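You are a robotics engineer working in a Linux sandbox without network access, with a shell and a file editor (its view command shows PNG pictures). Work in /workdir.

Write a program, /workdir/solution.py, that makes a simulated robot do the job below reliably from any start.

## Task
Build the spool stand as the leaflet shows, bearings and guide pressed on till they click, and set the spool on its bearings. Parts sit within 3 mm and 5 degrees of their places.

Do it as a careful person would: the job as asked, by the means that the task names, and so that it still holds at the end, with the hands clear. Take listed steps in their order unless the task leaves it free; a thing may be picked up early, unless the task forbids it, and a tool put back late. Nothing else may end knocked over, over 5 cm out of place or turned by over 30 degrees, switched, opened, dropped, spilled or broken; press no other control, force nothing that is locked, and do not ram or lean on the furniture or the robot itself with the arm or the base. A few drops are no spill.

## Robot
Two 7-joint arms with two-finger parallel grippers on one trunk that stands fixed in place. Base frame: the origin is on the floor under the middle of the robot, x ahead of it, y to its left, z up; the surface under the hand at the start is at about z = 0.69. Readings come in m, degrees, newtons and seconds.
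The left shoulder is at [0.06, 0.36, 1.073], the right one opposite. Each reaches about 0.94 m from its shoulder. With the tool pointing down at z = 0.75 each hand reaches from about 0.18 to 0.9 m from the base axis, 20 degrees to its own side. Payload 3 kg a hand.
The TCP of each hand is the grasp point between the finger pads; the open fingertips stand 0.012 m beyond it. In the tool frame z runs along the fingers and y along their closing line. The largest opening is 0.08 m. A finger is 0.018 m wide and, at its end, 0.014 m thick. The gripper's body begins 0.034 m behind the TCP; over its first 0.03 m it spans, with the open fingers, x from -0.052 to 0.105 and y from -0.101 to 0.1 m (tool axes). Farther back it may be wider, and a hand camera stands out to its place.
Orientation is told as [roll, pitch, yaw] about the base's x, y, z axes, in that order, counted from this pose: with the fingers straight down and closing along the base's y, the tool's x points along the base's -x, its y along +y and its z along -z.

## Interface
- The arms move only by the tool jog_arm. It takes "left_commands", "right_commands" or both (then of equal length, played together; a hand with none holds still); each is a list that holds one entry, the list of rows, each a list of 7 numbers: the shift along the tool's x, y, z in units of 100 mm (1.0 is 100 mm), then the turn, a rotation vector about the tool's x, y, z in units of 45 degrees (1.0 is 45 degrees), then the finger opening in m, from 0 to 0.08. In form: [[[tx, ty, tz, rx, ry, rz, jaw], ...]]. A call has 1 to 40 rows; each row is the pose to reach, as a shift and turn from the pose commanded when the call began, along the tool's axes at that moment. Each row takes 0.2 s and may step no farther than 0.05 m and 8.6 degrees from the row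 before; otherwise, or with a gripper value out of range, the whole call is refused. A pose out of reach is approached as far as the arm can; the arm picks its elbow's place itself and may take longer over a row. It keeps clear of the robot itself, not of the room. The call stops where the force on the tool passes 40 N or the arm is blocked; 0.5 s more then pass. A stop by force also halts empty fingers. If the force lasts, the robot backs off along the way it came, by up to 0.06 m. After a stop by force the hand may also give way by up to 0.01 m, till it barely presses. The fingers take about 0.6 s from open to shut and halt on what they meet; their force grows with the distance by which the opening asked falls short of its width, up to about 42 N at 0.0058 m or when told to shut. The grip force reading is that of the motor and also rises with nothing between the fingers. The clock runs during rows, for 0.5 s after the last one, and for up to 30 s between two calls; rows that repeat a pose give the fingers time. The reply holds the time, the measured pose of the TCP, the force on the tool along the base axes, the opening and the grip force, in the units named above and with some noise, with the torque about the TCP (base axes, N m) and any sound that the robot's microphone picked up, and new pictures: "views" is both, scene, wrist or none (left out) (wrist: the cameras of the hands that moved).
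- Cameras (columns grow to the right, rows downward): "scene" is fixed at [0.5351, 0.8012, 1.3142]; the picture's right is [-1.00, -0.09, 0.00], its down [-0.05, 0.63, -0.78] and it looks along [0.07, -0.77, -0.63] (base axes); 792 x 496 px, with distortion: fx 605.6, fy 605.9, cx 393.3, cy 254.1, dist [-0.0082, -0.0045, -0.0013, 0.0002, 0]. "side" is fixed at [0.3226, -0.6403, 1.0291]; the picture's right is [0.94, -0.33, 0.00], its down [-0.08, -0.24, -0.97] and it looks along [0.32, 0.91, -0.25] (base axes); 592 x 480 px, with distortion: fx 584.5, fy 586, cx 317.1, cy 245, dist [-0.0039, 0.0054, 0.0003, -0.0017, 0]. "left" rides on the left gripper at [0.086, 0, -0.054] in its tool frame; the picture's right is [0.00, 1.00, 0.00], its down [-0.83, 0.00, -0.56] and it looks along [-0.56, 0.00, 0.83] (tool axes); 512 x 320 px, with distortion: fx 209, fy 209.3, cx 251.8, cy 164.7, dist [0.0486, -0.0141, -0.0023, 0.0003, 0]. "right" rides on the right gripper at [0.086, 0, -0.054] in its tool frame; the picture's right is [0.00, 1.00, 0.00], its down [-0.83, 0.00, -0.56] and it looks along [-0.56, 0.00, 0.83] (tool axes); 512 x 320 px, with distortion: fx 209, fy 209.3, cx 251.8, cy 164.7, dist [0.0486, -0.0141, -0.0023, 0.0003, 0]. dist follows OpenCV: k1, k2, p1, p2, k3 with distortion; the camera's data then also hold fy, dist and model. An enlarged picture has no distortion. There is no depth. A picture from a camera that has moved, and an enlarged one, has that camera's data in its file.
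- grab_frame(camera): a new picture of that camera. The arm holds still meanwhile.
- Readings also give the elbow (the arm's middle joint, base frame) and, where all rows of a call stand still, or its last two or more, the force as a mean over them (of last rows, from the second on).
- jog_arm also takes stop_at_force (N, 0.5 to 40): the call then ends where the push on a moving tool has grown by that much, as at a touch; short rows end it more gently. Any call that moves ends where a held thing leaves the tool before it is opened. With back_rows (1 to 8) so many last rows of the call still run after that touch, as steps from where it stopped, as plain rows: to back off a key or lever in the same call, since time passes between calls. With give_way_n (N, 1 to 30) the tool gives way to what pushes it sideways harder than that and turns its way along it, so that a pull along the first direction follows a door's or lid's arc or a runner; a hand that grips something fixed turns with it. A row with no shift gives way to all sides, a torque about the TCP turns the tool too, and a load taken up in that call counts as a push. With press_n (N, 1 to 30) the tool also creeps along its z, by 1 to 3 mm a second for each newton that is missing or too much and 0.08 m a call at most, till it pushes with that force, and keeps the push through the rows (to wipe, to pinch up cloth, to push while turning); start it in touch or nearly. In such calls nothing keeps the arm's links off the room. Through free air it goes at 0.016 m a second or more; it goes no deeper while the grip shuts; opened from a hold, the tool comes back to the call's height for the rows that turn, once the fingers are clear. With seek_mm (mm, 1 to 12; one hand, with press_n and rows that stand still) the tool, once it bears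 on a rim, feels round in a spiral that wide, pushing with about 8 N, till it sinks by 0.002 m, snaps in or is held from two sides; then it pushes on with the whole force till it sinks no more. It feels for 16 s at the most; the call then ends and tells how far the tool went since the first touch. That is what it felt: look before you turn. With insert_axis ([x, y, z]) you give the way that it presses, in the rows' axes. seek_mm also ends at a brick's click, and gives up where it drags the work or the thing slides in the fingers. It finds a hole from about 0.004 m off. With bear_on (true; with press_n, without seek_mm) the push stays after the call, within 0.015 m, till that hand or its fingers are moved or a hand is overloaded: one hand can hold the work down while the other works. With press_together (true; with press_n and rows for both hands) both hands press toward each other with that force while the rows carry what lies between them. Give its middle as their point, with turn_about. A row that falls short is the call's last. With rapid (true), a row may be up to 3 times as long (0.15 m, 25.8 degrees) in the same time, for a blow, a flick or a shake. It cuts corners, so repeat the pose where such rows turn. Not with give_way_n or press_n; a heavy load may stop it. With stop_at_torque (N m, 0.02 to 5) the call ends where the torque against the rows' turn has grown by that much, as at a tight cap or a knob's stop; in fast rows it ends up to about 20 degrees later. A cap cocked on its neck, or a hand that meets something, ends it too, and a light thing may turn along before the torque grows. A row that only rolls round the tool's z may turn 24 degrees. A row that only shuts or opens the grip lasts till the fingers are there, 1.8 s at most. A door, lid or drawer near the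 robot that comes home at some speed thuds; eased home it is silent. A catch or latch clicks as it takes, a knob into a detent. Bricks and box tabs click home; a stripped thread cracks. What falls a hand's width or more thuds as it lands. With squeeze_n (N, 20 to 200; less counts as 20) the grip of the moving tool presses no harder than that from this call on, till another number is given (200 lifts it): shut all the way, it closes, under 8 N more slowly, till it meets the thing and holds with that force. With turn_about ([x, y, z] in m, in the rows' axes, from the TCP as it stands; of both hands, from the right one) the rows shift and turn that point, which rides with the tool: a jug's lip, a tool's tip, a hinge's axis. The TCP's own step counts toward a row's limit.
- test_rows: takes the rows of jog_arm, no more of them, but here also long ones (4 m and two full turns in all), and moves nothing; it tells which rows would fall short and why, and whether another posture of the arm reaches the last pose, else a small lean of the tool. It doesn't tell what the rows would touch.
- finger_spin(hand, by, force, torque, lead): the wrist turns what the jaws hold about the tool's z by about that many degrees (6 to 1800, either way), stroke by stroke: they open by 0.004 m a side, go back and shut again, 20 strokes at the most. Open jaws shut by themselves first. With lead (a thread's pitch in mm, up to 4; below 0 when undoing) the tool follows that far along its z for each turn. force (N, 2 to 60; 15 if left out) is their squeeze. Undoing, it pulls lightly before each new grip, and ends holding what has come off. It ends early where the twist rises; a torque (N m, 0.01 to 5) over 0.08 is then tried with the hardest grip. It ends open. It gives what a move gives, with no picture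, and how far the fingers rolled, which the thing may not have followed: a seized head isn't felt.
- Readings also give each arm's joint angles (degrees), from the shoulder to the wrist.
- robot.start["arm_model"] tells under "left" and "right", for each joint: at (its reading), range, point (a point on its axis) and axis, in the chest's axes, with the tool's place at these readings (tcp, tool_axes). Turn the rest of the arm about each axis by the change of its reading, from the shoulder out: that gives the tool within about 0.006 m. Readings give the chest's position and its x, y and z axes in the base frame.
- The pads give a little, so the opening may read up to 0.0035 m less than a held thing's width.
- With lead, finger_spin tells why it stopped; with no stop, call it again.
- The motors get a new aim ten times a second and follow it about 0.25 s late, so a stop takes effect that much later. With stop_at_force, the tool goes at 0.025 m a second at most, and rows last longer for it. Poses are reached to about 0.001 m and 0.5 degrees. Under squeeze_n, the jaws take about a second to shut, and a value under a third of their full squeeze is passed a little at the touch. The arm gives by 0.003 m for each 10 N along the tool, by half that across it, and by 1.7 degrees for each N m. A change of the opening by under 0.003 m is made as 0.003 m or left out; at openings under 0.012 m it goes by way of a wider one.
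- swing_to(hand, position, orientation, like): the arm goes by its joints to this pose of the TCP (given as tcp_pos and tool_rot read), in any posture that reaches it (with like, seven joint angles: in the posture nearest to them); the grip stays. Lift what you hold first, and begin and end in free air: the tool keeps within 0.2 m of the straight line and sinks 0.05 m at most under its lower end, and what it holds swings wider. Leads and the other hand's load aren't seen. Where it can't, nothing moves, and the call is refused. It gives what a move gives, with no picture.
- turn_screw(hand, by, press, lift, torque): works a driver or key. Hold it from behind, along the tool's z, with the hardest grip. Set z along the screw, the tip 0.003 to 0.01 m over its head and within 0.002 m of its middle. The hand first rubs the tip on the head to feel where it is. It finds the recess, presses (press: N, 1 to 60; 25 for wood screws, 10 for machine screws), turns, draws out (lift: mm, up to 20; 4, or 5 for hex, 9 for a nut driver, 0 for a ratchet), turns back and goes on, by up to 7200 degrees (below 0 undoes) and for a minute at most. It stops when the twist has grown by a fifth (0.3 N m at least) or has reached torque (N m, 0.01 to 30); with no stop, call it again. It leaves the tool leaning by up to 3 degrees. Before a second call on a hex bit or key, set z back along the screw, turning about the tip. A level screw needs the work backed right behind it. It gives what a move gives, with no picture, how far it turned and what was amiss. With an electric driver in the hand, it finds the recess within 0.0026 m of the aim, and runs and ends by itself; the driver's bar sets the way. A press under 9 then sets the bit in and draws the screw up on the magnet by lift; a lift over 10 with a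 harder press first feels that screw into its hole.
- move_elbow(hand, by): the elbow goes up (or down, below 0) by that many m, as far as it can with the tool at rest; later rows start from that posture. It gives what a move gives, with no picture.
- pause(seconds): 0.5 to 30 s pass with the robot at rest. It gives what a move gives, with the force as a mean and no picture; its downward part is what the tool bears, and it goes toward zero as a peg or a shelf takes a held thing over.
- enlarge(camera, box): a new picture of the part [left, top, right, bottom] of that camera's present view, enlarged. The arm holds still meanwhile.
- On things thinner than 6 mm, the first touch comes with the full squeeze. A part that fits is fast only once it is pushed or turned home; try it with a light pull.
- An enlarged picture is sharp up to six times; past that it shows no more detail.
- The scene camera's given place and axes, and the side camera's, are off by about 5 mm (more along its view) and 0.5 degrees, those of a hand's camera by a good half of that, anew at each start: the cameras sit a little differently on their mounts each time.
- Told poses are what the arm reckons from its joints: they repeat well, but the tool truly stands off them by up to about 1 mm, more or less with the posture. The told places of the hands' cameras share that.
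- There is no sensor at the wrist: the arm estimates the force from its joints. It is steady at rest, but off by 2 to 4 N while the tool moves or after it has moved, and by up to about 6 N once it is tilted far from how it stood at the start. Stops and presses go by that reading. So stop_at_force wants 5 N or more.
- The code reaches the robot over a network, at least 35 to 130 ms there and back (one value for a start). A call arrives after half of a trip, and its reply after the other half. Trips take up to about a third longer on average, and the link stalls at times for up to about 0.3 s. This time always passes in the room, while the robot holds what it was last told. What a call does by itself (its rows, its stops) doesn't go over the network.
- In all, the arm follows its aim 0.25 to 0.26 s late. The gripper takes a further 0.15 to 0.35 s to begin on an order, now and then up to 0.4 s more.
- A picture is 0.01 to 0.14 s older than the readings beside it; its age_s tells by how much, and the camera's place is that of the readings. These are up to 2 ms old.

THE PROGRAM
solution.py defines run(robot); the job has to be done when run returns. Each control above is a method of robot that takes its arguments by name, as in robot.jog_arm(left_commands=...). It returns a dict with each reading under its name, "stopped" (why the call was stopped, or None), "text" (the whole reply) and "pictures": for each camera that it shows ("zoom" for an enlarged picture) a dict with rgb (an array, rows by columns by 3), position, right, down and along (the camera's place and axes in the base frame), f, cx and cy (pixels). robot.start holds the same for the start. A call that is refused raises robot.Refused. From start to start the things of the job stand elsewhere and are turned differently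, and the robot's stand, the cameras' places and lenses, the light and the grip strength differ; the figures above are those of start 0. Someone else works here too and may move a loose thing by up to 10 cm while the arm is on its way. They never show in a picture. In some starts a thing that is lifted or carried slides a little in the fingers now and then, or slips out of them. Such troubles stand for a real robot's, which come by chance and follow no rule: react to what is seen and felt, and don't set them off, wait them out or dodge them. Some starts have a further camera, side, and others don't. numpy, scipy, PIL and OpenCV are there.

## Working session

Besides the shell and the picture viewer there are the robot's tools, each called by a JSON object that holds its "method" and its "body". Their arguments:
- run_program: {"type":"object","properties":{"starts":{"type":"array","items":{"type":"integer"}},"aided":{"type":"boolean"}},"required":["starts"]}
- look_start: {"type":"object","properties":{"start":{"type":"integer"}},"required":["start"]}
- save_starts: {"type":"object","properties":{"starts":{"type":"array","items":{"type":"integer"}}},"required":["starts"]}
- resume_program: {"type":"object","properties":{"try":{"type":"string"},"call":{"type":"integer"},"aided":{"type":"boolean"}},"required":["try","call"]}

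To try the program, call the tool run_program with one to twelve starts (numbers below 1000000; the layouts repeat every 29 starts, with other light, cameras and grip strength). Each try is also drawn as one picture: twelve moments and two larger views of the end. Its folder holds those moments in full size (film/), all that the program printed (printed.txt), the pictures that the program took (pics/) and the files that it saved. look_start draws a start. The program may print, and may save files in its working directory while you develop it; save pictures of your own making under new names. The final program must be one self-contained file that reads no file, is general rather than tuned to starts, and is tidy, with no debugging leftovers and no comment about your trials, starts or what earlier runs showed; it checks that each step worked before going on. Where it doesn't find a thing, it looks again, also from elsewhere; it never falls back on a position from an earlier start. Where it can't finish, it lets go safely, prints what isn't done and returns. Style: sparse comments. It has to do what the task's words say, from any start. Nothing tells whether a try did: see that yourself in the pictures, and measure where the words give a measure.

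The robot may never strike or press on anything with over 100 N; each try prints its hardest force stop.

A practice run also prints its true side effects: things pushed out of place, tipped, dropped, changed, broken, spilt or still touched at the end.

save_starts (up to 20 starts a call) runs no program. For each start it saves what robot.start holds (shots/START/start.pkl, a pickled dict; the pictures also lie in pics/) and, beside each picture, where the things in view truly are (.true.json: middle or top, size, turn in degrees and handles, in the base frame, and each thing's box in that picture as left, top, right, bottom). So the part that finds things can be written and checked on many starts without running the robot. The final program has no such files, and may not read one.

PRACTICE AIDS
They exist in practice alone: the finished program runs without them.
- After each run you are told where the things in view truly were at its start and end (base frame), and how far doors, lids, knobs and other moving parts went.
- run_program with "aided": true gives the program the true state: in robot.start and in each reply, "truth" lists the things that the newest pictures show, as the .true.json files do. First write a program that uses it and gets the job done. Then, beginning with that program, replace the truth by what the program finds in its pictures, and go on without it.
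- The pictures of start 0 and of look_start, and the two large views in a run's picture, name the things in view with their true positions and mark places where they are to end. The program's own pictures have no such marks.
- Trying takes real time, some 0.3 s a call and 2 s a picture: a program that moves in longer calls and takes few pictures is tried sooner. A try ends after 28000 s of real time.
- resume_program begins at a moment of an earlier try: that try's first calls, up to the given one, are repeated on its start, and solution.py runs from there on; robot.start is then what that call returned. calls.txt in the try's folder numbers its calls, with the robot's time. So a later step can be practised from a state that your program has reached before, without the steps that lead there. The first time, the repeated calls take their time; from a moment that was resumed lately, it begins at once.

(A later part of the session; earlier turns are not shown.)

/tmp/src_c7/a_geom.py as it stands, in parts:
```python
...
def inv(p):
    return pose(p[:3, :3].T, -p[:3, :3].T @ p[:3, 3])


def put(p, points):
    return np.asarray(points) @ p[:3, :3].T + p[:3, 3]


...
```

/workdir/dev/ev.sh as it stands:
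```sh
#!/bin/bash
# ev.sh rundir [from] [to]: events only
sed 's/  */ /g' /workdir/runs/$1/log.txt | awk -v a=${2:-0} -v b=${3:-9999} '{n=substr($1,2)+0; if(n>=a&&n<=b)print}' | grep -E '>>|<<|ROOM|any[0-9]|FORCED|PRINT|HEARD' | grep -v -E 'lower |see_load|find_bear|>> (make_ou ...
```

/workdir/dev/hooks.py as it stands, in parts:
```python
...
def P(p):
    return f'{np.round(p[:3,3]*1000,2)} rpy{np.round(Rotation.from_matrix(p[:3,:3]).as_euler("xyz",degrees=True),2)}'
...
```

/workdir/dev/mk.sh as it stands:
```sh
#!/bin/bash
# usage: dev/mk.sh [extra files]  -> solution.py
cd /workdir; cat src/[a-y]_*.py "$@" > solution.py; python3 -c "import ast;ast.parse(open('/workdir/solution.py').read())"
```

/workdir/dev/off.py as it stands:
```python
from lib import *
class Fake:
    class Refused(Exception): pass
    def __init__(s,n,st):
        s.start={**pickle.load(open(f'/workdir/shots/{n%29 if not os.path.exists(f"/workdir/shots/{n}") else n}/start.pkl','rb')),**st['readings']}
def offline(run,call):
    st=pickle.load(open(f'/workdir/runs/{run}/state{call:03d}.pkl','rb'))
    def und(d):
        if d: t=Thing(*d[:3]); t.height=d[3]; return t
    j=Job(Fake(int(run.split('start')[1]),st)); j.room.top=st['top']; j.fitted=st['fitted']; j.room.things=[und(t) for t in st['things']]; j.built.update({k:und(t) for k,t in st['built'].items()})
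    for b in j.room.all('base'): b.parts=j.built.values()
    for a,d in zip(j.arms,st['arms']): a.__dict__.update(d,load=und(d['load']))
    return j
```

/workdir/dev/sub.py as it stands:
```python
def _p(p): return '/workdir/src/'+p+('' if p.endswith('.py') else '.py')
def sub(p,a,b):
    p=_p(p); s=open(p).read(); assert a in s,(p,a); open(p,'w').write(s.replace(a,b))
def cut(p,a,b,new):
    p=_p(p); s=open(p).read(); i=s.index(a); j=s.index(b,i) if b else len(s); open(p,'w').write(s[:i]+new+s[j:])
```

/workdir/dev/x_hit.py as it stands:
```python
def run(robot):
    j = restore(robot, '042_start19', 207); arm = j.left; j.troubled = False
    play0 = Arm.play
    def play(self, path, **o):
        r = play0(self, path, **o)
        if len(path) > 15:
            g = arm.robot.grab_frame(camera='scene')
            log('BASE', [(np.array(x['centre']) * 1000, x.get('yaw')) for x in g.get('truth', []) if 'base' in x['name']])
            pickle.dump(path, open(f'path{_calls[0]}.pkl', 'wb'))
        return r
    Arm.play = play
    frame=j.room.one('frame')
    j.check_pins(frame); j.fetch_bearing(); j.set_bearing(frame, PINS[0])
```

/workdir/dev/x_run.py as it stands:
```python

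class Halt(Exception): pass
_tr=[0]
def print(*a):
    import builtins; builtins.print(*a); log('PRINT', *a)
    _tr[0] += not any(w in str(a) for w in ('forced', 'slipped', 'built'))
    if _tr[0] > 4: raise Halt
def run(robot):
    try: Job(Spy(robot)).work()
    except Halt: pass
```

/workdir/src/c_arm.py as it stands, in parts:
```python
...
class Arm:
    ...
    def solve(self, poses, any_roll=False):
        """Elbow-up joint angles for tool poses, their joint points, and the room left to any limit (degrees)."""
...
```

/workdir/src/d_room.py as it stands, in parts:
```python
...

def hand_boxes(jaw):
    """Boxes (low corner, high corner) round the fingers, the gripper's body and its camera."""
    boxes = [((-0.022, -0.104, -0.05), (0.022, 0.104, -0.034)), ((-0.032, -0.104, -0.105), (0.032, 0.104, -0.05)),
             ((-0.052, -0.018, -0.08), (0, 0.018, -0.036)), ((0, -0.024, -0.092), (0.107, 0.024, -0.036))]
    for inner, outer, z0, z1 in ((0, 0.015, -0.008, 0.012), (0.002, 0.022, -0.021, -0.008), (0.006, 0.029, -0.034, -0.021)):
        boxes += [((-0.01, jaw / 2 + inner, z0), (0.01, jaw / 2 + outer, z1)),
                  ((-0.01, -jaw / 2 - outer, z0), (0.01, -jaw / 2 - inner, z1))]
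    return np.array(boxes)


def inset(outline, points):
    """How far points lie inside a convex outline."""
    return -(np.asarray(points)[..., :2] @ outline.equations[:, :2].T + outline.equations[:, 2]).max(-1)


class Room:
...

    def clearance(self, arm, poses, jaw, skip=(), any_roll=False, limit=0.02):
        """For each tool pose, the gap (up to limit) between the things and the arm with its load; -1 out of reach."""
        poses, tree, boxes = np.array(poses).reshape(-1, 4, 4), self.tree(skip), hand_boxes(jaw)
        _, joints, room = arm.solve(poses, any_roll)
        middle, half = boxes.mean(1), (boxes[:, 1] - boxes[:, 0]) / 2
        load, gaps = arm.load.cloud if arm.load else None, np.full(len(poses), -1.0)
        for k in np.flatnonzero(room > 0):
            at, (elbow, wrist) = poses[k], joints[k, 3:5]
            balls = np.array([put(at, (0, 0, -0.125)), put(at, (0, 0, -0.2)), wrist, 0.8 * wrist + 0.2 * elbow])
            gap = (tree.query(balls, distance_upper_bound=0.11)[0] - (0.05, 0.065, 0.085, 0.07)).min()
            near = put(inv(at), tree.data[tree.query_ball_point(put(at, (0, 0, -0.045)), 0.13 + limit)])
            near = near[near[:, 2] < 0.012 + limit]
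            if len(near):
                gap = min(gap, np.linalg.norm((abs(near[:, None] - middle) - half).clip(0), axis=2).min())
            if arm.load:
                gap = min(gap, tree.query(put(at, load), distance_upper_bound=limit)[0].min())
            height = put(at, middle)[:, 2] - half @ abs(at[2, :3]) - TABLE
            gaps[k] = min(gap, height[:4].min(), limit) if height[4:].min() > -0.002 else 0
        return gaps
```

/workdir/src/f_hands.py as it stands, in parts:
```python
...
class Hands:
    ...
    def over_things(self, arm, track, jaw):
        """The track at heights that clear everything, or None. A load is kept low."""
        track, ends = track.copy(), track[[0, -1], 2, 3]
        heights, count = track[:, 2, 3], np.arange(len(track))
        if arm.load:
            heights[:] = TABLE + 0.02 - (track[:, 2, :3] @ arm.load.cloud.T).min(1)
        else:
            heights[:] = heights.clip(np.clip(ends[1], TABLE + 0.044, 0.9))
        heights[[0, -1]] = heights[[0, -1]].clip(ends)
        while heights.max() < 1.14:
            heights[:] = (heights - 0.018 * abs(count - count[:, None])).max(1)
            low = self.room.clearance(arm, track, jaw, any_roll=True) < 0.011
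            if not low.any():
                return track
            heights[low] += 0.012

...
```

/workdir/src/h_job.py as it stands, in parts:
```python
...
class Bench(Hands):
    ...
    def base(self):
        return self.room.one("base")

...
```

```bash
cd /workdir; sed 's/  */ /g' runs/045_start19/log.txt | cut -c1-200 | grep -E 'jog|BASE|off'; ls runs/045_start19/*.pkl | grep path
```

```text
[208] jog l t=471.4 [643.3 303.3 757.6] [ 0. 0.3 -74.1] F [-0.1 1.1 -0.9] w 0.0 q [ -2 116 -70] 
[209] jog l t=478.6 [620.8 765.6 755.8] [ 0.4 0.2 -60.5] F [-0.1 0.2 -0.6] w 0.0798 q [ -6 90 -100] 
[209] off [-2.8 -1.4 2.3] 0.6
[210] BASE [(array([667., 323., 698.]), 105.0)]
[211] jog l t=479.9 [624. 767.4 753.3] [ -0.1 0. -60.9] F [ 0.5 -1.1 0.2] w 0.0798 q [ -5 88 -100] 
[213] jog l t=481.4 [624. 767.4 753.3] [ -0.1 0. -60.9] F [ 0.6 -1.1 0.1] w 0.0798 q [ -5 88 -100] 
[214] jog l t=490.4 [663.2 74.1 740.1] [ -0.4 0.1 -102.7] F [ 0.1 -0.1 -1.1] w 0.0397 q [ 3 95 -74] 
[215] jog l t=491.8 [663.8 56.7 739.7] [ -0.3 0. -104. ] F [-0.8 0.4 0.5] w 0.0397 q [ 4 93 -74] 
[216] BASE [(array([691., 242., 698.]), 143.0)]
[218] jog l t=493.3 [664.5 59.1 731.5] [ -0.3 0. -104. ] F [0.1 0.3 0.1] w 0.0397 q [ 4 92 -74] 
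[219] jog l t=495.1 [664.5 59.2 714.1] [ -0.3 0. -104. ] F [-0.5 -0.2 0.7] w 0.0397 q [ 4 91 -74] {'stop_at_force': 10} 
[220] jog l t=496.7 [664.5 59.2 714. ] [ -0.3 0. -104. ] F [-0.5 -0.2 0.7] w 0.0212 q [ 4 91 -74] 
[221] jog l t=498.5 [664.3 58.8 739. ] [ -0.4 0. -104. ] F [-0.8 -0.6 -1.6] w 0.0212 q [ 4 93 -74] 
[222] jog l t=507.2 [629.3 722.6 731.8] [ -0.2 0. -30.7] F [-1.1 0.2 0.2] w 0.0212 q [-11 92 -72] 
[223] jog l t=508.0 [629.4 722.5 731.8] [ -0.2 0. -30.8] F [-1.1 0.2 0. ] w 0.0212 q [-11 92 -72] 
[224] BASE [(array([673., 357., 698.]), -111.0)]
[227] jog l t=510.3 [628.8 723.1 721.8] [ -0.2 0. -30.8] F [-0.1 -0.7 0.8] w 0.0212 q [-10 92 -72] 
[228] jog l t=512.9 [628.6 723. 713.3] [ -0.2 0. -30.8] F [ 0.8 -0.4 0.2] w 0.0212 q [-10 91 -72] {'stop_at_force': 8} 
[229] jog l t=514.5 [628.9 723.1 713.5] [ -0.6 0.3 -30.8] F [ 0. 0.1 -1.2] w 0.0342 q [-10 91 -72] 
[230] jog l t=515.7 [629.1 723.2 728.6] [ -0.6 0.3 -30.8] F [ 0.2 -0.7 -2.2] w 0.0342 q [-11 92 -72] 
runs/045_start19/path210.pkl
runs/045_start19/path216.pkl
runs/045_start19/path224.pkl
```

```bash
cd /workdir/dev; cat > t_hit.py <<'E'
from off import *
j=offline('042_start19',207); arm=j.left
path=pickle.load(open('/workdir/runs/045_start19/path216.pkl','rb'))
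cloud=j.base.cloud; print(cloud.min(0),cloud.max(0), list(j.built))
for jaw in (0.04,):
  boxes=hand_boxes(jaw); middle, half = boxes.mean(1), (boxes[:, 1] - boxes[:, 0]) / 2
  for k,at in enumerate(path):
    near=put(inv(at),cloud)
    d=np.linalg.norm((abs(near[:, None] - middle) - half).clip(0), axis=2).min(0)
    print(k,P(at), np.round(d*1000), j.room.clearance(arm,[at],0.08,any_roll=True)*1000)
E
python3 t_hit.py
```

```text
[0.6  0.23 0.69] [0.73 0.42 0.75] [1]
0 [623.63 766.96 753.5 ] rpy[180.     0.   119.13] [320. 315. 313. 360. 356. 339. 360. 340. 363. 341.] [20.]
1 [624.64 749.18 753.14] rpy[-179.85   -0.01  118.06] [305. 300. 296. 343. 338. 322. 342. 324. 345. 325.] [20.]
2 [625.65 731.41 752.78] rpy[-179.85   -0.01  116.99] [290. 285. 279. 326. 320. 306. 324. 307. 327. 309.] [20.]
3 [626.65 713.64 752.41] rpy[-179.84   -0.02  115.92] [275. 271. 262. 310. 302. 289. 306. 291. 309. 292.] [20.]
4 [627.66 695.86 752.05] rpy[-179.84   -0.03  114.85] [260. 256. 246. 294. 284. 272. 288. 274. 292. 276.] [20.]
5 [628.67 678.09 751.69] rpy[-179.83   -0.04  113.78] [245. 242. 229. 277. 266. 256. 270. 258. 274. 260.] [20.]
6 [629.68 660.31 751.32] rpy[-179.83   -0.04  112.71] [230. 227. 213. 261. 248. 239. 252. 242. 256. 244.] [20.]
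7 [630.69 642.54 750.96] rpy[-179.83   -0.05  111.64] [216. 213. 197. 245. 230. 222. 234. 225. 238. 228.] [20.]
8 [631.7  624.77 750.6 ] rpy[-179.83   -0.06  110.57] [201. 199. 181. 229. 212. 206. 216. 209. 220. 212.] [20.]
9 [632.71 606.99 750.24] rpy[-179.83   -0.06  109.5 ] [187. 186. 166. 213. 194. 189. 198. 193. 203. 196.] [20.]
10 [633.72 589.22 749.88] rpy[-179.83   -0.07  108.42] [173. 173. 151. 197. 176. 173. 181. 177. 186. 181.] [20.]
11 [634.73 571.44 749.51] rpy[-179.82   -0.07  107.35] [159. 160. 137. 181. 158. 156. 164. 161. 169. 165.] [20.]
12 [635.74 553.67 749.15] rpy[-179.83   -0.08  106.28] [146. 147. 123. 166. 141. 140. 146. 145. 152. 150.] [20.]
13 [636.75 535.9  748.79] rpy[-179.83   -0.08  105.2 ] [131. 134. 110. 151. 123. 123. 129. 130. 135. 135.] [20.]
14 [637.76 518.12 748.42] rpy[-179.83   -0.08  104.13] [117. 121.  98. 136. 106. 107. 113. 114. 119. 120.] [20.]
15 [638.77 500.35 748.06] rpy[-179.83   -0.09  103.05] [104. 110.  88. 121.  88.  90.  97.  99. 104. 106.] [20.]
16 [639.78 482.57 747.7 ] rpy[-179.83   -0.09  101.98] [ 92. 101.  81. 108.  71.  74.  82.  84.  90.  93.] [20.]
17 [640.79 464.8  747.34] rpy[-179.83   -0.09  100.9 ] [83. 91. 67. 96. 55. 59. 68. 71. 78. 81.] [20.]
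18 [641.79 447.03 746.97] rpy[-179.84   -0.1    99.82] [75. 78. 55. 86. 41. 45. 56. 60. 68. 71.] [20.]
19 [642.8  429.25 746.61] rpy[-179.84   -0.1    98.75] [62. 67. 44. 79. 30. 33. 49. 51. 62. 64.] [20.]
20 [643.81 411.48 746.25] rpy[-179.85   -0.1    97.67] [49. 57. 37. 66. 28. 28. 48. 43. 61. 50.] [20.]
21 [644.82 393.7  745.89] rpy[-179.85   -0.1    96.59] [39. 51. 35. 54. 27. 20. 44. 28. 54. 36.] [20.]
22 [645.83 375.93 745.52] rpy[-179.86   -0.1    95.51] [34. 49. 35. 43. 25.  3. 34. 15. 45. 26.] [16.79]
23 [646.84 358.16 745.16] rpy[-179.86   -0.1    94.43] [33. 49. 35. 36. 21.  0. 29.  7. 41. 21.] [16.92]
24 [647.85 340.38 744.8 ] rpy[-179.87   -0.1    93.35] [32. 48. 35. 34. 19.  0. 29.  7. 41. 21.] [18.82]
25 [648.86 322.61 744.44] rpy[-179.87   -0.1    92.27] [32. 48. 35. 34. 20.  3. 31. 10. 42. 22.] [20.]
26 [649.87 304.84 744.08] rpy[-179.88   -0.09   91.19] [35. 48. 34. 34. 19. 11. 28. 20. 37. 30.] [20.]
27 [650.88 287.06 743.71] rpy[-179.89   -0.09   90.11] [31. 47. 33. 33.  5. 15. 19. 21. 29. 32.] [20.]
28 [651.89 269.29 743.35] rpy[-179.89   -0.09   89.03] [31. 47. 33. 33.  1. 13. 15. 20. 26. 30.] [20.]
29 [652.9  251.51 742.99] rpy[-179.9    -0.08   87.94] [31. 47. 34. 33.  2. 17. 16. 19. 27. 29.] [20.]
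30 [653.91 233.74 742.62] rpy[-179.91   -0.08   86.86] [31. 46. 40. 32. 12. 20. 20. 23. 31. 32.] [20.]
31 [654.92 215.97 742.26] rpy[-179.92   -0.08   85.78] [36. 48. 50. 32. 26. 27. 32. 32. 41. 40.] [20.]
32 [655.93 198.19 741.9 ] rpy[-179.93   -0.07   84.69] [46. 53. 63. 32. 39. 33. 48. 44. 55. 51.] [20.]
33 [656.93 180.42 741.54] rpy[-179.93   -0.06   83.61] [58. 63. 78. 31. 54. 46. 64. 59. 70. 64.] [20.]
34 [657.94 162.64 741.18] rpy[-179.94   -0.06   82.52] [72. 74. 93. 31. 71. 61. 80. 71. 87. 79.] [20.]
35 [658.95 144.87 740.81] rpy[-179.95   -0.05   81.44] [ 87.  87. 108.  31.  87.  77.  95.  85. 103.  92.] [20.]
36 [659.96 127.1  740.45] rpy[-179.96   -0.04   80.35] [103. 101. 123.  37. 105.  93. 111. 100. 118. 106.] [20.]
37 [660.97 109.32 740.09] rpy[-179.97   -0.03   79.26] [117. 115. 137.  47. 122. 109. 128. 115. 134. 120.] [20.]
38 [661.98  91.55 739.72] rpy[-179.98   -0.02   78.18] [130. 130. 152.  60. 140. 125. 145. 130. 151. 135.] [20.]
39 [662.99  73.77 739.36] rpy[-179.99   -0.01   77.09] [144. 144. 168.  75. 157. 142. 162. 146. 168. 150.] [20.]
40 [664.  56. 739.] rpy[180.   0.  76.] [158. 157. 184.  91. 175. 159. 179. 162. 185. 165.] [20.]
41 [664.  56. 739.] rpy[180.   0.  76.] [158. 157. 184.  91. 175. 159. 179. 162. 185. 165.] [20.]
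42 [664.  56. 739.] rpy[180.   0.  76.] [158. 157. 184.  91. 175. 159. 179. 162. 185. 165.] [20.]
43 [664.  56. 739.] rpy[180.   0.  76.] [158. 157. 184.  91. 175. 159. 179. 162. 185. 165.] [20.]
```

```bash
cd /workdir/dev; cat > e1.py <<'E'
from sub import *
cut('d_room','def hand_boxes(jaw):','def inset(','''def hand_boxes(jaw, solid):
    """Boxes (low corner, high corner) round the gripper's body, its camera and, last, the fingers; solid fills their gap."""
    boxes = [((-0.022, -0.104, -0.05), (0.022, 0.104, -0.034)), ((-0.032, -0.104, -0.105), (0.032, 0.104, -0.05)),
             ((-0.052, -0.018, -0.08), (0, 0.018, -0.036)), ((0, -0.024, -0.092), (0.107, 0.024, -0.036)),
             ((-0.034, -0.1, -0.14), (0.034, 0, -0.105))]
    for inner, outer, z0, z1 in ((0, 0.015, -0.008, 0.012), (0.002, 0.022, -0.021, -0.008), (0.006, 0.029, -0.034, -0.021)):
        inner, outer = 0 if solid else jaw / 2 + inner, jaw / 2 + outer
        boxes += [((-0.01, inner, z0), (0.01, outer, z1)), ((-0.01, -outer, z0), (0.01, -inner, z1))]
    return np.array(boxes)


''')
sub('d_room','''skip=(), any_roll=False, limit=0.02):''','''skip=(), passing=False, limit=0.02):''')
sub('d_room','''hand_boxes(jaw)
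        _, joints, room = arm.solve(poses, any_roll)''','''hand_boxes(jaw, passing)
        _, joints, room = arm.solve(poses, any_roll=passing)''')
sub('d_room','0.13 + limit','0.145 + limit')
sub('d_room','min(gap, height[:4].min(), limit) if height[4:].min() > -0.002','min(gap, height[:-6].min(), limit) if height[-6:].min() > -0.002')
sub('f_hands','self.room.clearance(arm, track, jaw, any_roll=True) < 0.011','self.room.clearance(arm, track, jaw, passing=True) < (0.011 if arm.load else 0.017)')
E
python3 e1.py; grep -n "hand_boxes\|any_roll" ../src/*.py; cd ..; dev/mk.sh dev/hooks.py dev/x_run.py
```

```text
../src/c_arm.py:52:    def solve(self, poses, any_roll=False):
../src/c_arm.py:69:        room = np.minimum(q - self.range[:, 0], self.range[:, 1] - q)[:, :6 if any_roll else 7]
../src/d_room.py:58:def hand_boxes(jaw, solid):
../src/d_room.py:98:        poses, tree, boxes = np.array(poses).reshape(-1, 4, 4), self.tree(skip), hand_boxes(jaw, passing)
../src/d_room.py:99:        _, joints, room = arm.solve(poses, any_roll=passing)
```

{"method": "run_program", "body": {"starts": [19,25,26,27,28], "aided": true}}

```text
start 19: the program ran to its end; ended at 669 s after 291 calls; force stops 0; side effects: none; picture: runs/046_start19/film.png
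truly, at the start (base frame, m): stand base middle [0.818, 0.196, 0.698], turned 107.0 degrees; side frame middle [0.618, 0.299, 0.699], turned -107.0 degrees; side frame middle [0.707, 0.276, 0.699], turned 87.0 degrees; sample spool middle [0.819, -0.039, 0.766], turned 4.0 degrees; ball bearing middle [0.635, 0.161, 0.705], turned -74.0 degrees; ball bearing middle [0.65, 0.11, 0.705], turned -74.0 degrees; ball bearing middle [0.665, 0.059, 0.705], turned -74.0 degrees; ball bearing middle [0.679, 0.008, 0.705], turned -74.0 degrees; filament guide middle [0.694, -0.043, 0.733], turned -74.0 degrees; peg board middle [0.665, 0.059, 0.699], turned -74.0 degrees; spool cradle middle [0.819, -0.039, 0.698], turned 4.0 degrees
truly, at the end (base frame, m): stand base middle [0.673, 0.321, 0.698], turned 108.0 degrees; side frame middle [0.655, 0.302, 0.721], turned 108.0 degrees; side frame middle [0.699, 0.316, 0.721], turned -72.0 degrees; sample spool middle [0.677, 0.309, 0.793], turned -72.0 degrees; ball bearing middle [0.672, 0.263, 0.724], turned 107.0 degrees; ball bearing middle [0.645, 0.343, 0.724], turned 107.0 degrees; ball bearing middle [0.682, 0.355, 0.724], turned 104.0 degrees; ball bearing middle [0.708, 0.275, 0.724], turned 104.0 degrees; filament guide middle [0.651, 0.387, 0.735], turned -72.0 degrees
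The stand is built and carries the spool.

start 25: the program ran to its end; ended at 1118 s after 481 calls; force stops 1, the hardest at 40 N; side effects: none; picture: runs/046_start25/film.png
truly, at the start (base frame, m): stand base middle [0.782, 0.087, 0.698], turned 108.0 degrees; side frame middle [0.595, 0.349, 0.699], turned -70.0 degrees; side frame middle [0.645, 0.085, 0.699], turned -90.0 degrees; sample spool middle [0.762, -0.17, 0.766], turned 0.0 degrees; ball bearing middle [0.546, 0.029, 0.705], turned -91.0 degrees; ball bearing middle [0.546, -0.024, 0.705], turned -91.0 degrees; ball bearing middle [0.545, -0.077, 0.705], turned -91.0 degrees; ball bearing middle [0.544, -0.13, 0.705], turned -91.0 degrees; filament guide middle [0.544, -0.183, 0.733], turned -91.0 degrees; spool cradle middle [0.762, -0.17, 0.698], turned 0.0 degrees; peg board middle [0.545, -0.077, 0.699], turned -91.0 degrees; roller middle [0.815, -0.589, 0.749], turned -90.0 degrees
truly, at the end (base frame, m): stand base middle [0.699, 0.11, 0.698], turned 114.0 degrees; side frame middle [0.682, 0.089, 0.721], turned 114.0 degrees; side frame middle [0.726, 0.109, 0.721], turned -66.0 degrees; sample spool middle [0.705, 0.1, 0.793], turned -66.0 degrees; ball bearing middle [0.703, 0.053, 0.724], turned 114.0 degrees; ball bearing middle [0.669, 0.129, 0.724], turned 114.0 degrees; ball bearing middle [0.705, 0.146, 0.724], turned -66.0 degrees; ball bearing middle [0.74, 0.069, 0.724], turned -66.0 degrees; filament guide middle [0.67, 0.174, 0.735], turned -66.0 degrees
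the first frame: the frame slipped out of the left hand
the second frame: the left arm was stopped: stopped in row 6 (left hand): the force on the tool passed its limit at 40 N (the readings are from after the stop); the commanded pose is now the measured one
The stand is built and carries the spool.

start 26: the program ran to its end; ended at 977 s after 409 calls; force stops 0; side effects: none; picture: runs/046_start26/film.png
truly, at the start (base frame, m): stand base middle [0.804, 0.016, 0.698], turned -100.0 degrees; side frame middle [0.681, 0.137, 0.699], turned -117.0 degrees; side frame middle [0.767, 0.309, 0.699], turned 102.0 degrees; sample spool middle [0.819, -0.149, 0.766], turned 19.0 degrees; ball bearing middle [0.674, 0.02, 0.705], turned -86.0 degrees; ball bearing middle [0.677, -0.033, 0.705], turned -86.0 degrees; ball bearing middle [0.68, -0.086, 0.705], turned -86.0 degrees; ball bearing middle [0.684, -0.139, 0.705], turned -86.0 degrees; filament guide middle [0.687, -0.192, 0.733], turned -86.0 degrees; peg board middle [0.68, -0.086, 0.699], turned -86.0 degrees; spool cradle middle [0.819, -0.149, 0.698], turned 19.0 degrees
truly, at the end (base frame, m): stand base middle [0.739, 0.293, 0.698], turned -103.0 degrees; side frame middle [0.719, 0.31, 0.721], turned 77.0 degrees; side frame middle [0.765, 0.299, 0.721], turned -103.0 degrees; sample spool middle [0.743, 0.305, 0.793], turned 81.0 degrees; ball bearing middle [0.771, 0.341, 0.724], turned 77.0 degrees; ball bearing middle [0.752, 0.259, 0.724], turned 76.0 degrees; ball bearing middle [0.714, 0.268, 0.724], turned 74.0 degrees; ball bearing middle [0.733, 0.35, 0.724], turned 77.0 degrees; filament guide middle [0.723, 0.225, 0.735], turned -103.0 degrees
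the second frame: the frame is not where it was
the guide: the left arm finds no clear way
the guide: the guide is not where it was
The stand is built and carries the spool.

start 27: the program ran to its end; ended at 724 s after 312 calls; force stops 0; side effects: none; picture: runs/046_start27/film.png
truly, at the start (base frame, m): stand base middle [0.79, 0.11, 0.698], turned -79.0 degrees; side frame middle [0.684, 0.156, 0.699], turned -91.0 degrees; side frame middle [0.706, 0.312, 0.699], turned -8.0 degrees; sample spool middle [0.84, -0.177, 0.766], turned 25.0 degrees; ball bearing middle [0.682, 0.016, 0.705], turned -93.0 degrees; ball bearing middle [0.678, -0.037, 0.705], turned -93.0 degrees; ball bearing middle [0.675, -0.09, 0.705], turned -93.0 degrees; ball bearing middle [0.672, -0.143, 0.705], turned -93.0 degrees; filament guide middle [0.669, -0.196, 0.733], turned -93.0 degrees; peg board middle [0.675, -0.09, 0.699], turned -93.0 degrees; spool cradle middle [0.84, -0.177, 0.698], turned 25.0 degrees
truly, at the end (base frame, m): stand base middle [0.725, 0.213, 0.698], turned -79.0 degrees; side frame middle [0.7, 0.22, 0.721], turned 101.0 degrees; side frame middle [0.745, 0.229, 0.721], turned -79.0 degrees; sample spool middle [0.723, 0.224, 0.793], turned 108.0 degrees; ball bearing middle [0.733, 0.269, 0.724], turned -78.0 degrees; ball bearing middle [0.75, 0.187, 0.724], turned -78.0 degrees; ball bearing middle [0.712, 0.179, 0.724], turned 96.0 degrees; ball bearing middle [0.696, 0.262, 0.724], turned 100.0 degrees; filament guide middle [0.738, 0.144, 0.735], turned -78.0 degrees
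The stand is built and carries the spool.

start 28: the program ran to its end; ended at 610 s after 266 calls; force stops 0; side effects: none; picture: runs/046_start28/film.png
truly, at the start (base frame, m): stand base middle [0.795, 0.107, 0.698], turned 84.0 degrees; side frame middle [0.576, 0.281, 0.699], turned -93.0 degrees; side frame middle [0.779, 0.284, 0.699], turned -92.0 degrees; sample spool middle [0.747, -0.061, 0.766], turned 6.0 degrees; ball bearing middle [0.598, 0.102, 0.705], turned -83.0 degrees; ball bearing middle [0.605, 0.05, 0.705], turned -83.0 degrees; ball bearing middle [0.611, -0.003, 0.705], turned -83.0 degrees; ball bearing middle [0.618, -0.055, 0.705], turned -83.0 degrees; filament guide middle [0.624, -0.108, 0.733], turned -83.0 degrees; peg board middle [0.611, -0.003, 0.699], turned -83.0 degrees; spool cradle middle [0.747, -0.061, 0.698], turned 6.0 degrees
truly, at the end (base frame, m): stand base middle [0.675, 0.246, 0.698], turned 94.0 degrees; side frame middle [0.653, 0.232, 0.721], turned 94.0 degrees; side frame middle [0.7, 0.236, 0.721], turned -86.0 degrees; sample spool middle [0.677, 0.234, 0.793], turned -86.0 degrees; ball bearing middle [0.66, 0.191, 0.724], turned 93.0 degrees; ball bearing middle [0.653, 0.274, 0.724], turned 94.0 degrees; ball bearing middle [0.693, 0.277, 0.724], turned -86.0 degrees; ball bearing middle [0.699, 0.194, 0.724], turned -86.0 degrees; filament guide middle [0.67, 0.316, 0.735], turned -86.0 degrees
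The stand is built and carries the spool.
```

```bash
cd /workdir; grep -h "<< seated" runs/046_start*/log.txt | grep True; dev/ev.sh 046_start25 0 999 170 | grep -n -B6 -A8 PRINT | cut -c1-190
```

```text
[285] << seated True [ 0.59 -0.33  0.13] rpy[  -0.05   28.95 -179.9 ]
[475] << seated True [-0.38 -0.71 -0.36] rpy[ -0.    38.73 179.82]
[402] << seated True [ 0.22  0.94 -0.14] rpy[  -0.31  -86.3  -179.84]
[306] << seated True [ 0.43  0.42 -1.07] rpy[ -31.62  -89.81 -148.39]
[259] << seated True [-0.48 -0.61 -0.12] rpy[   0.12   10.9  -179.86]
19-[97] << press 0.0
20-[97] >> check_pins frame
21-[101] << gaps [-0.99, -0.45]
22-[101] >> pick left frame 0.036 
23-[110] >> hand_over left right 0.03 0.036
24-[121] >> hand_over right left 0.03 0.03
25:[131] PRINT the first frame: the frame slipped out of the left hand
26-[131] >> recover False
27-[147] any58 frame share 1.00 3.6s
28-[147] << make_out frame [576.26 553.53 693.86] rpy[ -1.05 -0.36 -75.05] False tilt 1
29-[149] any59 frame share 1.00 3.4s
30-[149] << gaps [None, None]
31-[149] << make_out frame [664.49 160.71 713.51] rpy[179.91 9.91 106.98] True tilt 170
32-[182] ROOM spool[ 762 -170 766]1 base[702 106 706]115 frame[576 554 694]-75 frame[664 161 714]107/tilt170 guide[ 544 -183 694]-90
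33-[182] >> build_side 1
--
57-[289] << press 0.2
58-[289] >> check_pins frame
59-[293] << gaps [-0.6, -0.84]
60-[293] >> pick left frame 0.036 
61-[302] >> hand_over left right 0.03 0.036
62-[312] >> hand_over right left 0.03 0.03
63:[327] PRINT the second frame: the left arm was stopped: stopped in row 6 (left hand): the force on the tool passed its limit at 40 N (the readings are from after the stop
64-[327] >> recover False
65-[331] >> put_away left
66-[346] any114 frame share 0.93 3.6s
67-[346] << gaps [None, None]
68-[346] << make_out frame [612.06 367.84 689.26] rpy[90. -0.27 -6.73] True tilt 90
69-[377] ROOM spool[ 762 -170 766]1 base[701 108 706]114 frame[612 368 689]-7/tilt90 guide[ 545 -183 694]-91
70-[377] >> build_side -1
71-[377] >> move_aside frame
--
88-[456] >> spool_seated
89-[456] << seated False [-268.61 56.42 -27. ] rpy[ 0. 0. -113.34]
90-[456] >> pick left spool 0.08 
91-[464] >> lower_spool
92-[473] >> spool_seated
93-[475] << seated True [-0.38 -0.71 -0.36] rpy[ -0. 38.73 179.82]
94:[481] PRINT The stand is built and carries the spool.
```

```bash
cd /workdir; dev/ev.sh 046_start26 0 999 230 | grep -B5 -A7 PRINT | cut -c1-230
```

```text
[125] >> hand_over right left 0.03 0.03
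[141] << insert 4.83
[149] << press 0.1
[149] >> build_side -1
[149] >> check_pins frame
[152] PRINT the second frame: the frame is not where it was
[152] >> recover 
[169] any77 frame share 1.00 2.7s
[169] << make_out frame [635.45 578.5 693.81] rpy[ -0.62 -0.01 -60.28] False tilt 1
[200] ROOM spool[ 818 -150 766]18 base[740 296 706]-103 frame[635 578 694]-60 guide[ 687 -192 694]-88
[200] >> build_side -1
[200] >> check_pins frame
[203] << gaps [None, None]
--
[293] << insert 5.16
[301] << press 0.1
[301] >> plant_guide
[301] >> pick left guide 0.034 
[310] >> feel_foot 
[310] PRINT the guide: the left arm finds no clear way
[310] >> recover False
[314] >> put_away left
[329] ROOM spool[ 818 -150 766]19 base[739 294 706]-102 guide[696 575 694]-89
[329] >> plant_guide
[329] >> pick left guide 0.034 
[332] PRINT the guide: the guide is not where it was
[332] >> recover 
[350] any138 guide share 0.89 3.5s
[350] << make_out guide [705.14 582.98 684.92] rpy[ 1.92 -0.26 -60. ] False tilt 2
[350] ROOM spool[ 819 -150 766]19 base[739 294 706]-102 guide[705 583 685]-60
[350] >> plant_guide
[350] >> pick left guide 0.034 
[358] >> feel_foot 
--
[373] >> pick right spool 0.08 
[381] >> hand_over right left 0.08 0.08
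[390] >> lower_spool
[399] >> spool_seated
[402] << seated True [ 0.22 0.94 -0.14] rpy[ -0.31 -86.3 -179.84]
[409] PRINT The stand is built and carries the spool.
```

```bash
cd /workdir; sed 's/  */ /g' runs/046_start25/log.txt | awk '{n=substr($1,2)+0; if(n>=318&&n<=336)print}' | cut -c1-200; echo; sed 's/  */ /g' runs/046_start26/log.txt | awk '{n=substr($1,2)+0; if(n>=301&&n<=333)print}' | cut -c1-160
```

```text
[318] jog r t=731.4 [678.6 120. 938. ] [ -0.7 -45.1 80.7] F [-0.6 0.4 -2. ] w 0.0297 q [ 36 91 -77] 
[319] jog r t=740.1 [ 420.4 -480.5 1020.1] [-0.1 0. 0. ] F [-0.2 0.4 0.2] w 0.0297 q [ 7 153 -21] 
[320] jog r t=740.8 [ 420.6 -480.3 1020. ] [-0.1 0. 0.1] F [-0.2 0.4 0.1] w 0.0297 q [ 7 153 -21] 
[321] jog l t=744.8 [725.8 124.6 743.4] [ -0.1 -0.3 -65.4] F [0.8 1. 0.5] w 0.0076 q [ 17 84 -34] 
[322] jog l t=746.0 [725.4 123.3 742.1] [ 0.5 0.1 -65.9] F [ 1. 0.3 -1. ] w 0.0076 q [ 17 84 -33] 
[322] >> see_load left
[323] fit102 orange share 0.72 [732.24 108.52 721.38] rpy[ 90.67 -1.9 -65.96] moved [-0.1 0.34 -0.77] [ 0.28 -0.03 1.94]
[324] fit103 blue share 1.00 [699.77 107.55 706.24] rpy[ 0.1 0.45 114.17] moved [-0.01 0.43 0.24] [ 0.1 0.45 -0.13]
[324] >> insert 5 
[325] jog l t=747.8 [727.3 123.2 734.2] [-11.7 -2.7 -65.4] F [ 1.7 -0.2 0.5] w 0.0076 q [ 23 74 -43] 
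[325] >> lower left 6 0.001
[326] jog l t=750.4 [728.2 123.2 727.8] [-11.6 -2.6 -65.6] F [ 4.7 -1.2 3.6] w 0.0076 q [ 23 73 -43] {'stop_at_force': 6} 
[326] << lower 0.49
[327] jog l t=752.0 [731. 123.8 728.8] [-11.6 -2.9 -65.4] F [2.4 2.6 3.4] w 0.0076 q [ 23 73 -43] stopped in row 6 (left hand): the force on the tool passed its limit at 40 N (the readings are from af
[327] !! insert the left arm was stopped: stopped in row 6 (left hand): the force on the tool passed its limit at 40 N (the readings are from after the stop); the commanded pose is now the measured on
[327] !! build_side the left arm was stopped: stopped in row 6 (left hand): the force on the tool passed its limit at 40 N (the readings are from after the stop); the commanded pose is now the measure
[327] PRINT the second frame: the left arm was stopped: stopped in row 6 (left hand): the force on the tool passed its limit at 40 N (the readings are from after the stop); the commanded pose is now t
[327] >> recover False
[328] jog l t=753.8 [730.1 123.9 746.8] [-11.7 -3.1 -65.4] F [ 2.7 0.2 -0.4] w 0.0076 q [ 24 74 -43] 
[329] mov l t=754.8 [730.1 123. 746.7] [-11.7 -3.1 -65.4] F [ 2.8 1.3 -0.2] w 0.0076 q [ 18 75 -46] {'hand': 'left', 'by': 0.2} left hand out of reach, approached as far as the arm can: row 1
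[330] mov r t=755.7 [ 420.7 -480.2 1020. ] [-0.1 0. 0.1] F [-0.5 0.2 -0.6] w 0.0297 q [ 7 153 -21] {'hand': 'right', 'by': 0.2} right hand out of reach, approached as far as the arm can: row 1
[331] jog r t=757.5 [ 420. -480.4 1020.1] [-0.1 0. 0.1] F [ 0.2 0.5 -0.7] w 0.0297 q [ 7 153 -21] 
[331] >> put_away left
[331] >> set_down left 
[331] !! set_down the left hand has no room there
[331] >> set_down left 
[331] !! set_down the left hand has no room there
[331] >> set_down left 
[331] !! set_down the left hand has no room there
[331] >> set_down left 
[331] !! set_down the left hand has no room there
[331] >> set_down left 
[331] !! set_down the left hand has no room there
[331] >> set_down left 
[331] !! set_down the left hand has no room there
[331] >> set_down left 
[331] !! set_down the left hand has no room there
[331] >> set_down left 
[331] !! set_down the left hand has no room there
[331] >> set_down left 
[331] !! set_down the left hand has no room there
[331] >> set_down left 
[332] jog l t=763.3 [595.1 374.9 735.4] [-11.8 -3. -5.4] F [ 1.6 0.5 -0.6] w 0.0076 q [ 14 126 -24] 
[332] >> lower left 6 0.0015
[333] jog l t=767.5 [595.5 374.8 713.2] [-11.8 -2.9 -5.5] F [1. 1.2 2.6] w 0.0076 q [ 13 125 -24] {'stop_at_force': 6} stopped in row 18 (left hand): touch
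[333] << lower 9.98
[334] jog l t=769.0 [595.4 374.8 713.2] [-11.8 -2.9 -5.5] F [1.2 1.1 2.1] w 0.0236 q [ 13 125 -24] 
[335] jog l t=770.6 [596. 380.7 742.9] [-11.8 -2.9 -5.4] F [2.5 0.9 0.7] w 0.0236 q [ 14 126 -24] 
[335] >> look_round
[336] jog l t=772.6 [596.6 380.7 900.6] [-11.8 -2.9 -5.4] F [ 1.8 1.2 -0.3] w 0.0236 q [ 15 130 -22] 

[301] jog l t=698.3 [715.4 311.7 757.3] [ 0. -0.1 77.3] F [ 2.2 -0.1 -2. ] w 0.0 q [-14 99 70] 
[301] << press 0.1
[301] >> plant_guide
[301] >> pick left guide 0.034 
[302] jog l t=699.5 [714.9 311.5 801. ] [ 0. -0.2 77.3] F [ 1.5 1. -1. ] w 0.0 q [-15 101 71] 
[303] jog l t=708.6 [699.3 39.1 800.5] [ 14.8 0.2 -63.9] F [ 2. 2. -1.1] w 0.0341 q [ 3 91 -16] 
[304] jog l t=713.8 [ 687.2 -191.8 800. ] [ 0. 29.9 -177.6] F [ 3.3 1.4 -1.5] w 0.0341 q [ 13 56 -104] 
[304] off [-0.1 -0.1 -2. ] 0.1
[305] jog l t=715.0 [ 687.2 -191.7 802.1] [ 0. 29.9 -177.6] F [ 2. 0.9 -2. ] w 0.0341 q [ 13 56 -104] 
[306] fit120 teal share 0.64 [ 685.21 -193.19 694. ] rpy[ -0.52 -0.24 -86.66] moved [ 1.39 -2.11 0. ] [-0.52 -0.25 0.91]
[307] jog l t=716.3 [ 684.9 -192.8 793.7] [ 0. 29.9 -176.6] F [ 1.9 0.7 -2. ] w 0.0341 q [ 13 55 -103] 
[307] >> lower left 
[308] jog l t=719.1 [ 685.3 -192.8 756.1] [ 0. 29.9 -176.6] F [ 3. 0.4 -0.9] w 0.0341 q [ 12 50 -103] {'stop_at_force': 10} 
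[308] << lower 0.1
[309] jog l t=720.6 [ 685.3 -192.8 756.1] [ 0. 29.9 -176.6] F [ 3.1 0.3 -1. ] w 0.0099 q [ 12 50 -103] 
[310] jog l t=722.4 [ 685.5 -192.7 780.9] [ 0. 29.9 -176.6] F [ 2.9 1.2 -2.9] w 0.0099 q [ 12 53 -103] 
[310] >> feel_foot 
[310] !! feel_foot the left arm finds no clear way
[310] !! plant_guide the left arm finds no clear way
[310] PRINT the guide: the left arm finds no clear way
[310] >> recover False
[311] jog l t=725.3 [ 685.3 -192.9 800.6] [ 0. 29.9 -176.6] F [ 2.9 0.9 -2.5] w 0.0099 q [ 13 55 -103] 
[312] mov l t=726.2 [ 685.3 -193. 800.6] [ 0. 29.9 -176.6] F [ 2.9 0.9 -2.5] w 0.0099 q [ 13 55 -103] {'hand': 'left', 'by': 0.2} left hand out of reach, approa
[313] mov r t=727.1 [ 419. -479.5 1020.8] [0. 0.2 0. ] F [-0.6 -0.4 1.4] w 0.0297 q [ 9 153 -22] {'hand': 'right', 'by': 0.2} right hand out of reach, approache
[314] jog r t=728.9 [ 420.4 -480. 1019.9] [0. 0.2 0. ] F [-0.4 -1.3 1.5] w 0.0297 q [ 9 153 -22] 
[314] >> put_away left
[314] >> set_down left 
[315] jog l t=737.6 [766.8 490.7 775.4] [ -1.9 31.8 -154.7] F [ 2.5 -0.1 -1.3] w 0.0099 q [ -5 97 -107] 
[316] jog l t=739.7 [701. 580.3 775.1] [ -0.3 30.1 -150.2] F [ 2.3 -0.4 -1.8] w 0.0099 q [ -9 105 -108] 
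[316] off [ 1.1 -0.1 3. ] 0.3
[317] jog l t=740.9 [699.9 580.8 771.8] [ 0.3 30. -149.9] F [ 3. 0.6 -2. ] w 0.0099 q [ -9 105 -107] 
[317] >> lower left 6 0.0015
[318] jog l t=745.0 [699.9 580.5 752. ] [ 0.3 30. -149.9] F [ 2.4 1.3 -2. ] w 0.0099 q [ -12 103 -104] {'stop_at_force': 6} stopped in row 18 (left hand): touch
[318] << lower 11.9
[319] jog l t=746.5 [699.9 580.6 751.9] [ 0.3 30. -149.9] F [ 2.5 1.2 -1.9] w 0.0257 q [ -12 103 -104] 
[320] jog l t=747.9 [700.2 580.8 782.6] [ 0.3 30.1 -149.9] F [ 2.3 1.7 -2.7] w 0.0257 q [ -7 106 -109] 
[320] >> look_round
[321] jog l t=749.5 [699.4 581.1 899.7] [ 0.3 30. -149.9] F [ 2.2 -0.8 -1.8] w 0.0257 q [ 11 115 -127] 
[322] jog l t=756.9 [ 519.2 240.7 1060.5] [ 0. -0.2 0.1] F [ 2.8 1.3 -2. ] w 0.0794 q [ 8 133 13] 
[323] jog r t=757.9 [ 420.1 -480. 1020.1] [0. 0.2 0. ] F [0.3 0.5 1.6] w 0.0297 q [ 9 153 -22] 
[324] jog r t=764.1 [ 520.5 -120.3 1059. ] [0.1 0.4 0. ] F [-0.8 -0.7 2.2] w 0.0801 q [ 38 125 24] 
[326] fit121 purple share 0.57 [ 818.45 -148.93 766. ] rpy[ 0. 0. 20.59] moved [-0.29 3.42 0. ] [ 0. 0. -1.41]
[326] fit122 purple share 0.83 [ 818.32 -149.94 766. ] rpy[ 0. 0. 18.58] moved [-0.78 2.54 0. ] [ 0. 0. -3.42]
[326] fit123 blue share 0.37 [737.57 292.68 706. ] rpy[ 0. 0. 77.35] moved [-3. -2.12 0. ] [ 0. 0. -2.65]
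[326] fit124 blue share 0.46 [737.65 292.81 706. ] rpy[ 0. 0. -102.6] moved [2.85 2.18 0. ] [ 0. 0. -2.6]
[326] fit125 blue share 0.43 [739.54 292.6 706. ] rpy[ 0. 0. 77.51] moved [-2.73 -4.08 0. ] [ 0. 0. -2.49]
[326] fit126 blue share 0.49 [739.54 292.66 706. ] rpy[ 0. 0. -102.5] moved [2.67 4.07 0. ] [ 0. 0. -2.5]
[327] fit127 blue share 0.51 [738.83 293.62 706. ] rpy[ 0. 0. -102.45] moved [-0.79 -0.91 0. ] [0. 0. 0.04]
[328] fit128 teal share 0.37 [695.9 575.26 694. ] rpy[ 0.09 0.05 -89.27] moved [-6.69 8.39 0. ] [ 0.1 0.05 -3.27]
[329] jog r t=772.3 [ 419.8 -480.1 1019.9] [-0.1 0.1 -0.2] F [-0.4 2.2 2.6] w 0.0801 q [ 8 153 -21] 
[329] ROOM spool[ 818 -150 766]19 base[739 294 706]-102 guide[696 575 694]-89
[329] >> plant_guide
[329] >> pick left guide 0.034 
[330] jog l t=773.3 [ 519.5 240.7 1060.3] [ 0. -0.2 0.1] F [ 1.8 0.6 -0.6] w 0.0794 q [ 8 133 13] 
[331] jog l t=780.3 [696.1 575.3 801.9] [-0.3 -0.1 0.7] F [ 1.8 0.2 -0.7] w 0.0343 q [ -4 97 -21] 
[332] fit129 teal share 0.30 [698.35 579.4 694. ] rpy[ 0.2 -0.08 -92.7 ] moved [-4.11 2.51 0. ] [ 0.2 -0.08 -3.43]
[332] !! pick the guide is not where it was
[332] !! plant_guide the guide is not where it was
[332] PRINT the guide: the guide is not where it was
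[332] >> recover 
[333] jog l t=782.0 [696. 575.3 801.9] [-0.3 -0.1 0.7] F [ 1.9 0.2 -0.7] w 0.0464 q [ -4 97 -21] 
```

```bash
cd /workdir; for r in runs/03[5-9]_* runs/04[0-6]_*; do awk -v r=$r '/>> insert/{k=$NF; n=0; on=1} on&&/<< lower/{n++; if(n==1)t=4-$NF} on&&/<< insert/{printf "%s:%.1f/%.1f ", k, t, $NF; on=0} on&&/!! insert/{printf "%s:%.1f/X ",k,t; on=0} END{print ""}' $r/log.txt 2>/dev/null; done | grep . 
```

```text
12:1.9/7.7 
12:2.0/6.7 
5:2.5/7.6 5:2.0/5.5 
5:2.3/6.3 5:2.5/6.8 12:1.8/7.1 
5:0.8/6.6 5:0.6/5.7 12:2.4/7.8 
5:1.7/5.5 
5:1.8/5.6 5:2.0/8.0 12:2.1/7.2 
5:1.5/6.4 5:-5.3/-8.8 5:-5.4/-8.8 5:-5.8/-9.9 
5:1.1/6.3 5:1.1/8.1 12:1.9/8.0 
5:2.8/6.1 5:1.1/6.2 12:1.9/7.9 
5:1.2/5.5 5:4.0/5.7 12:2.1/8.1 
5:0.9/8.1 5:2.2/7.8 12:2.0/7.8 
5:2.8/6.7 5:1.3/7.0 12:1.9/8.5 
5:1.2/7.3 5:4.7/7.7 12:1.7/8.2 
5:1.9/6.6 5:3.5/X 5:3.1/5.6 12:1.5/8.2 
5:2.1/4.8 5:1.7/5.2 12:2.1/8.0 
5:3.3/5.9 5:2.7/7.4 12:1.9/8.4 
5:1.2/7.7 5:2.4/5.5 12:2.0/7.8 
```

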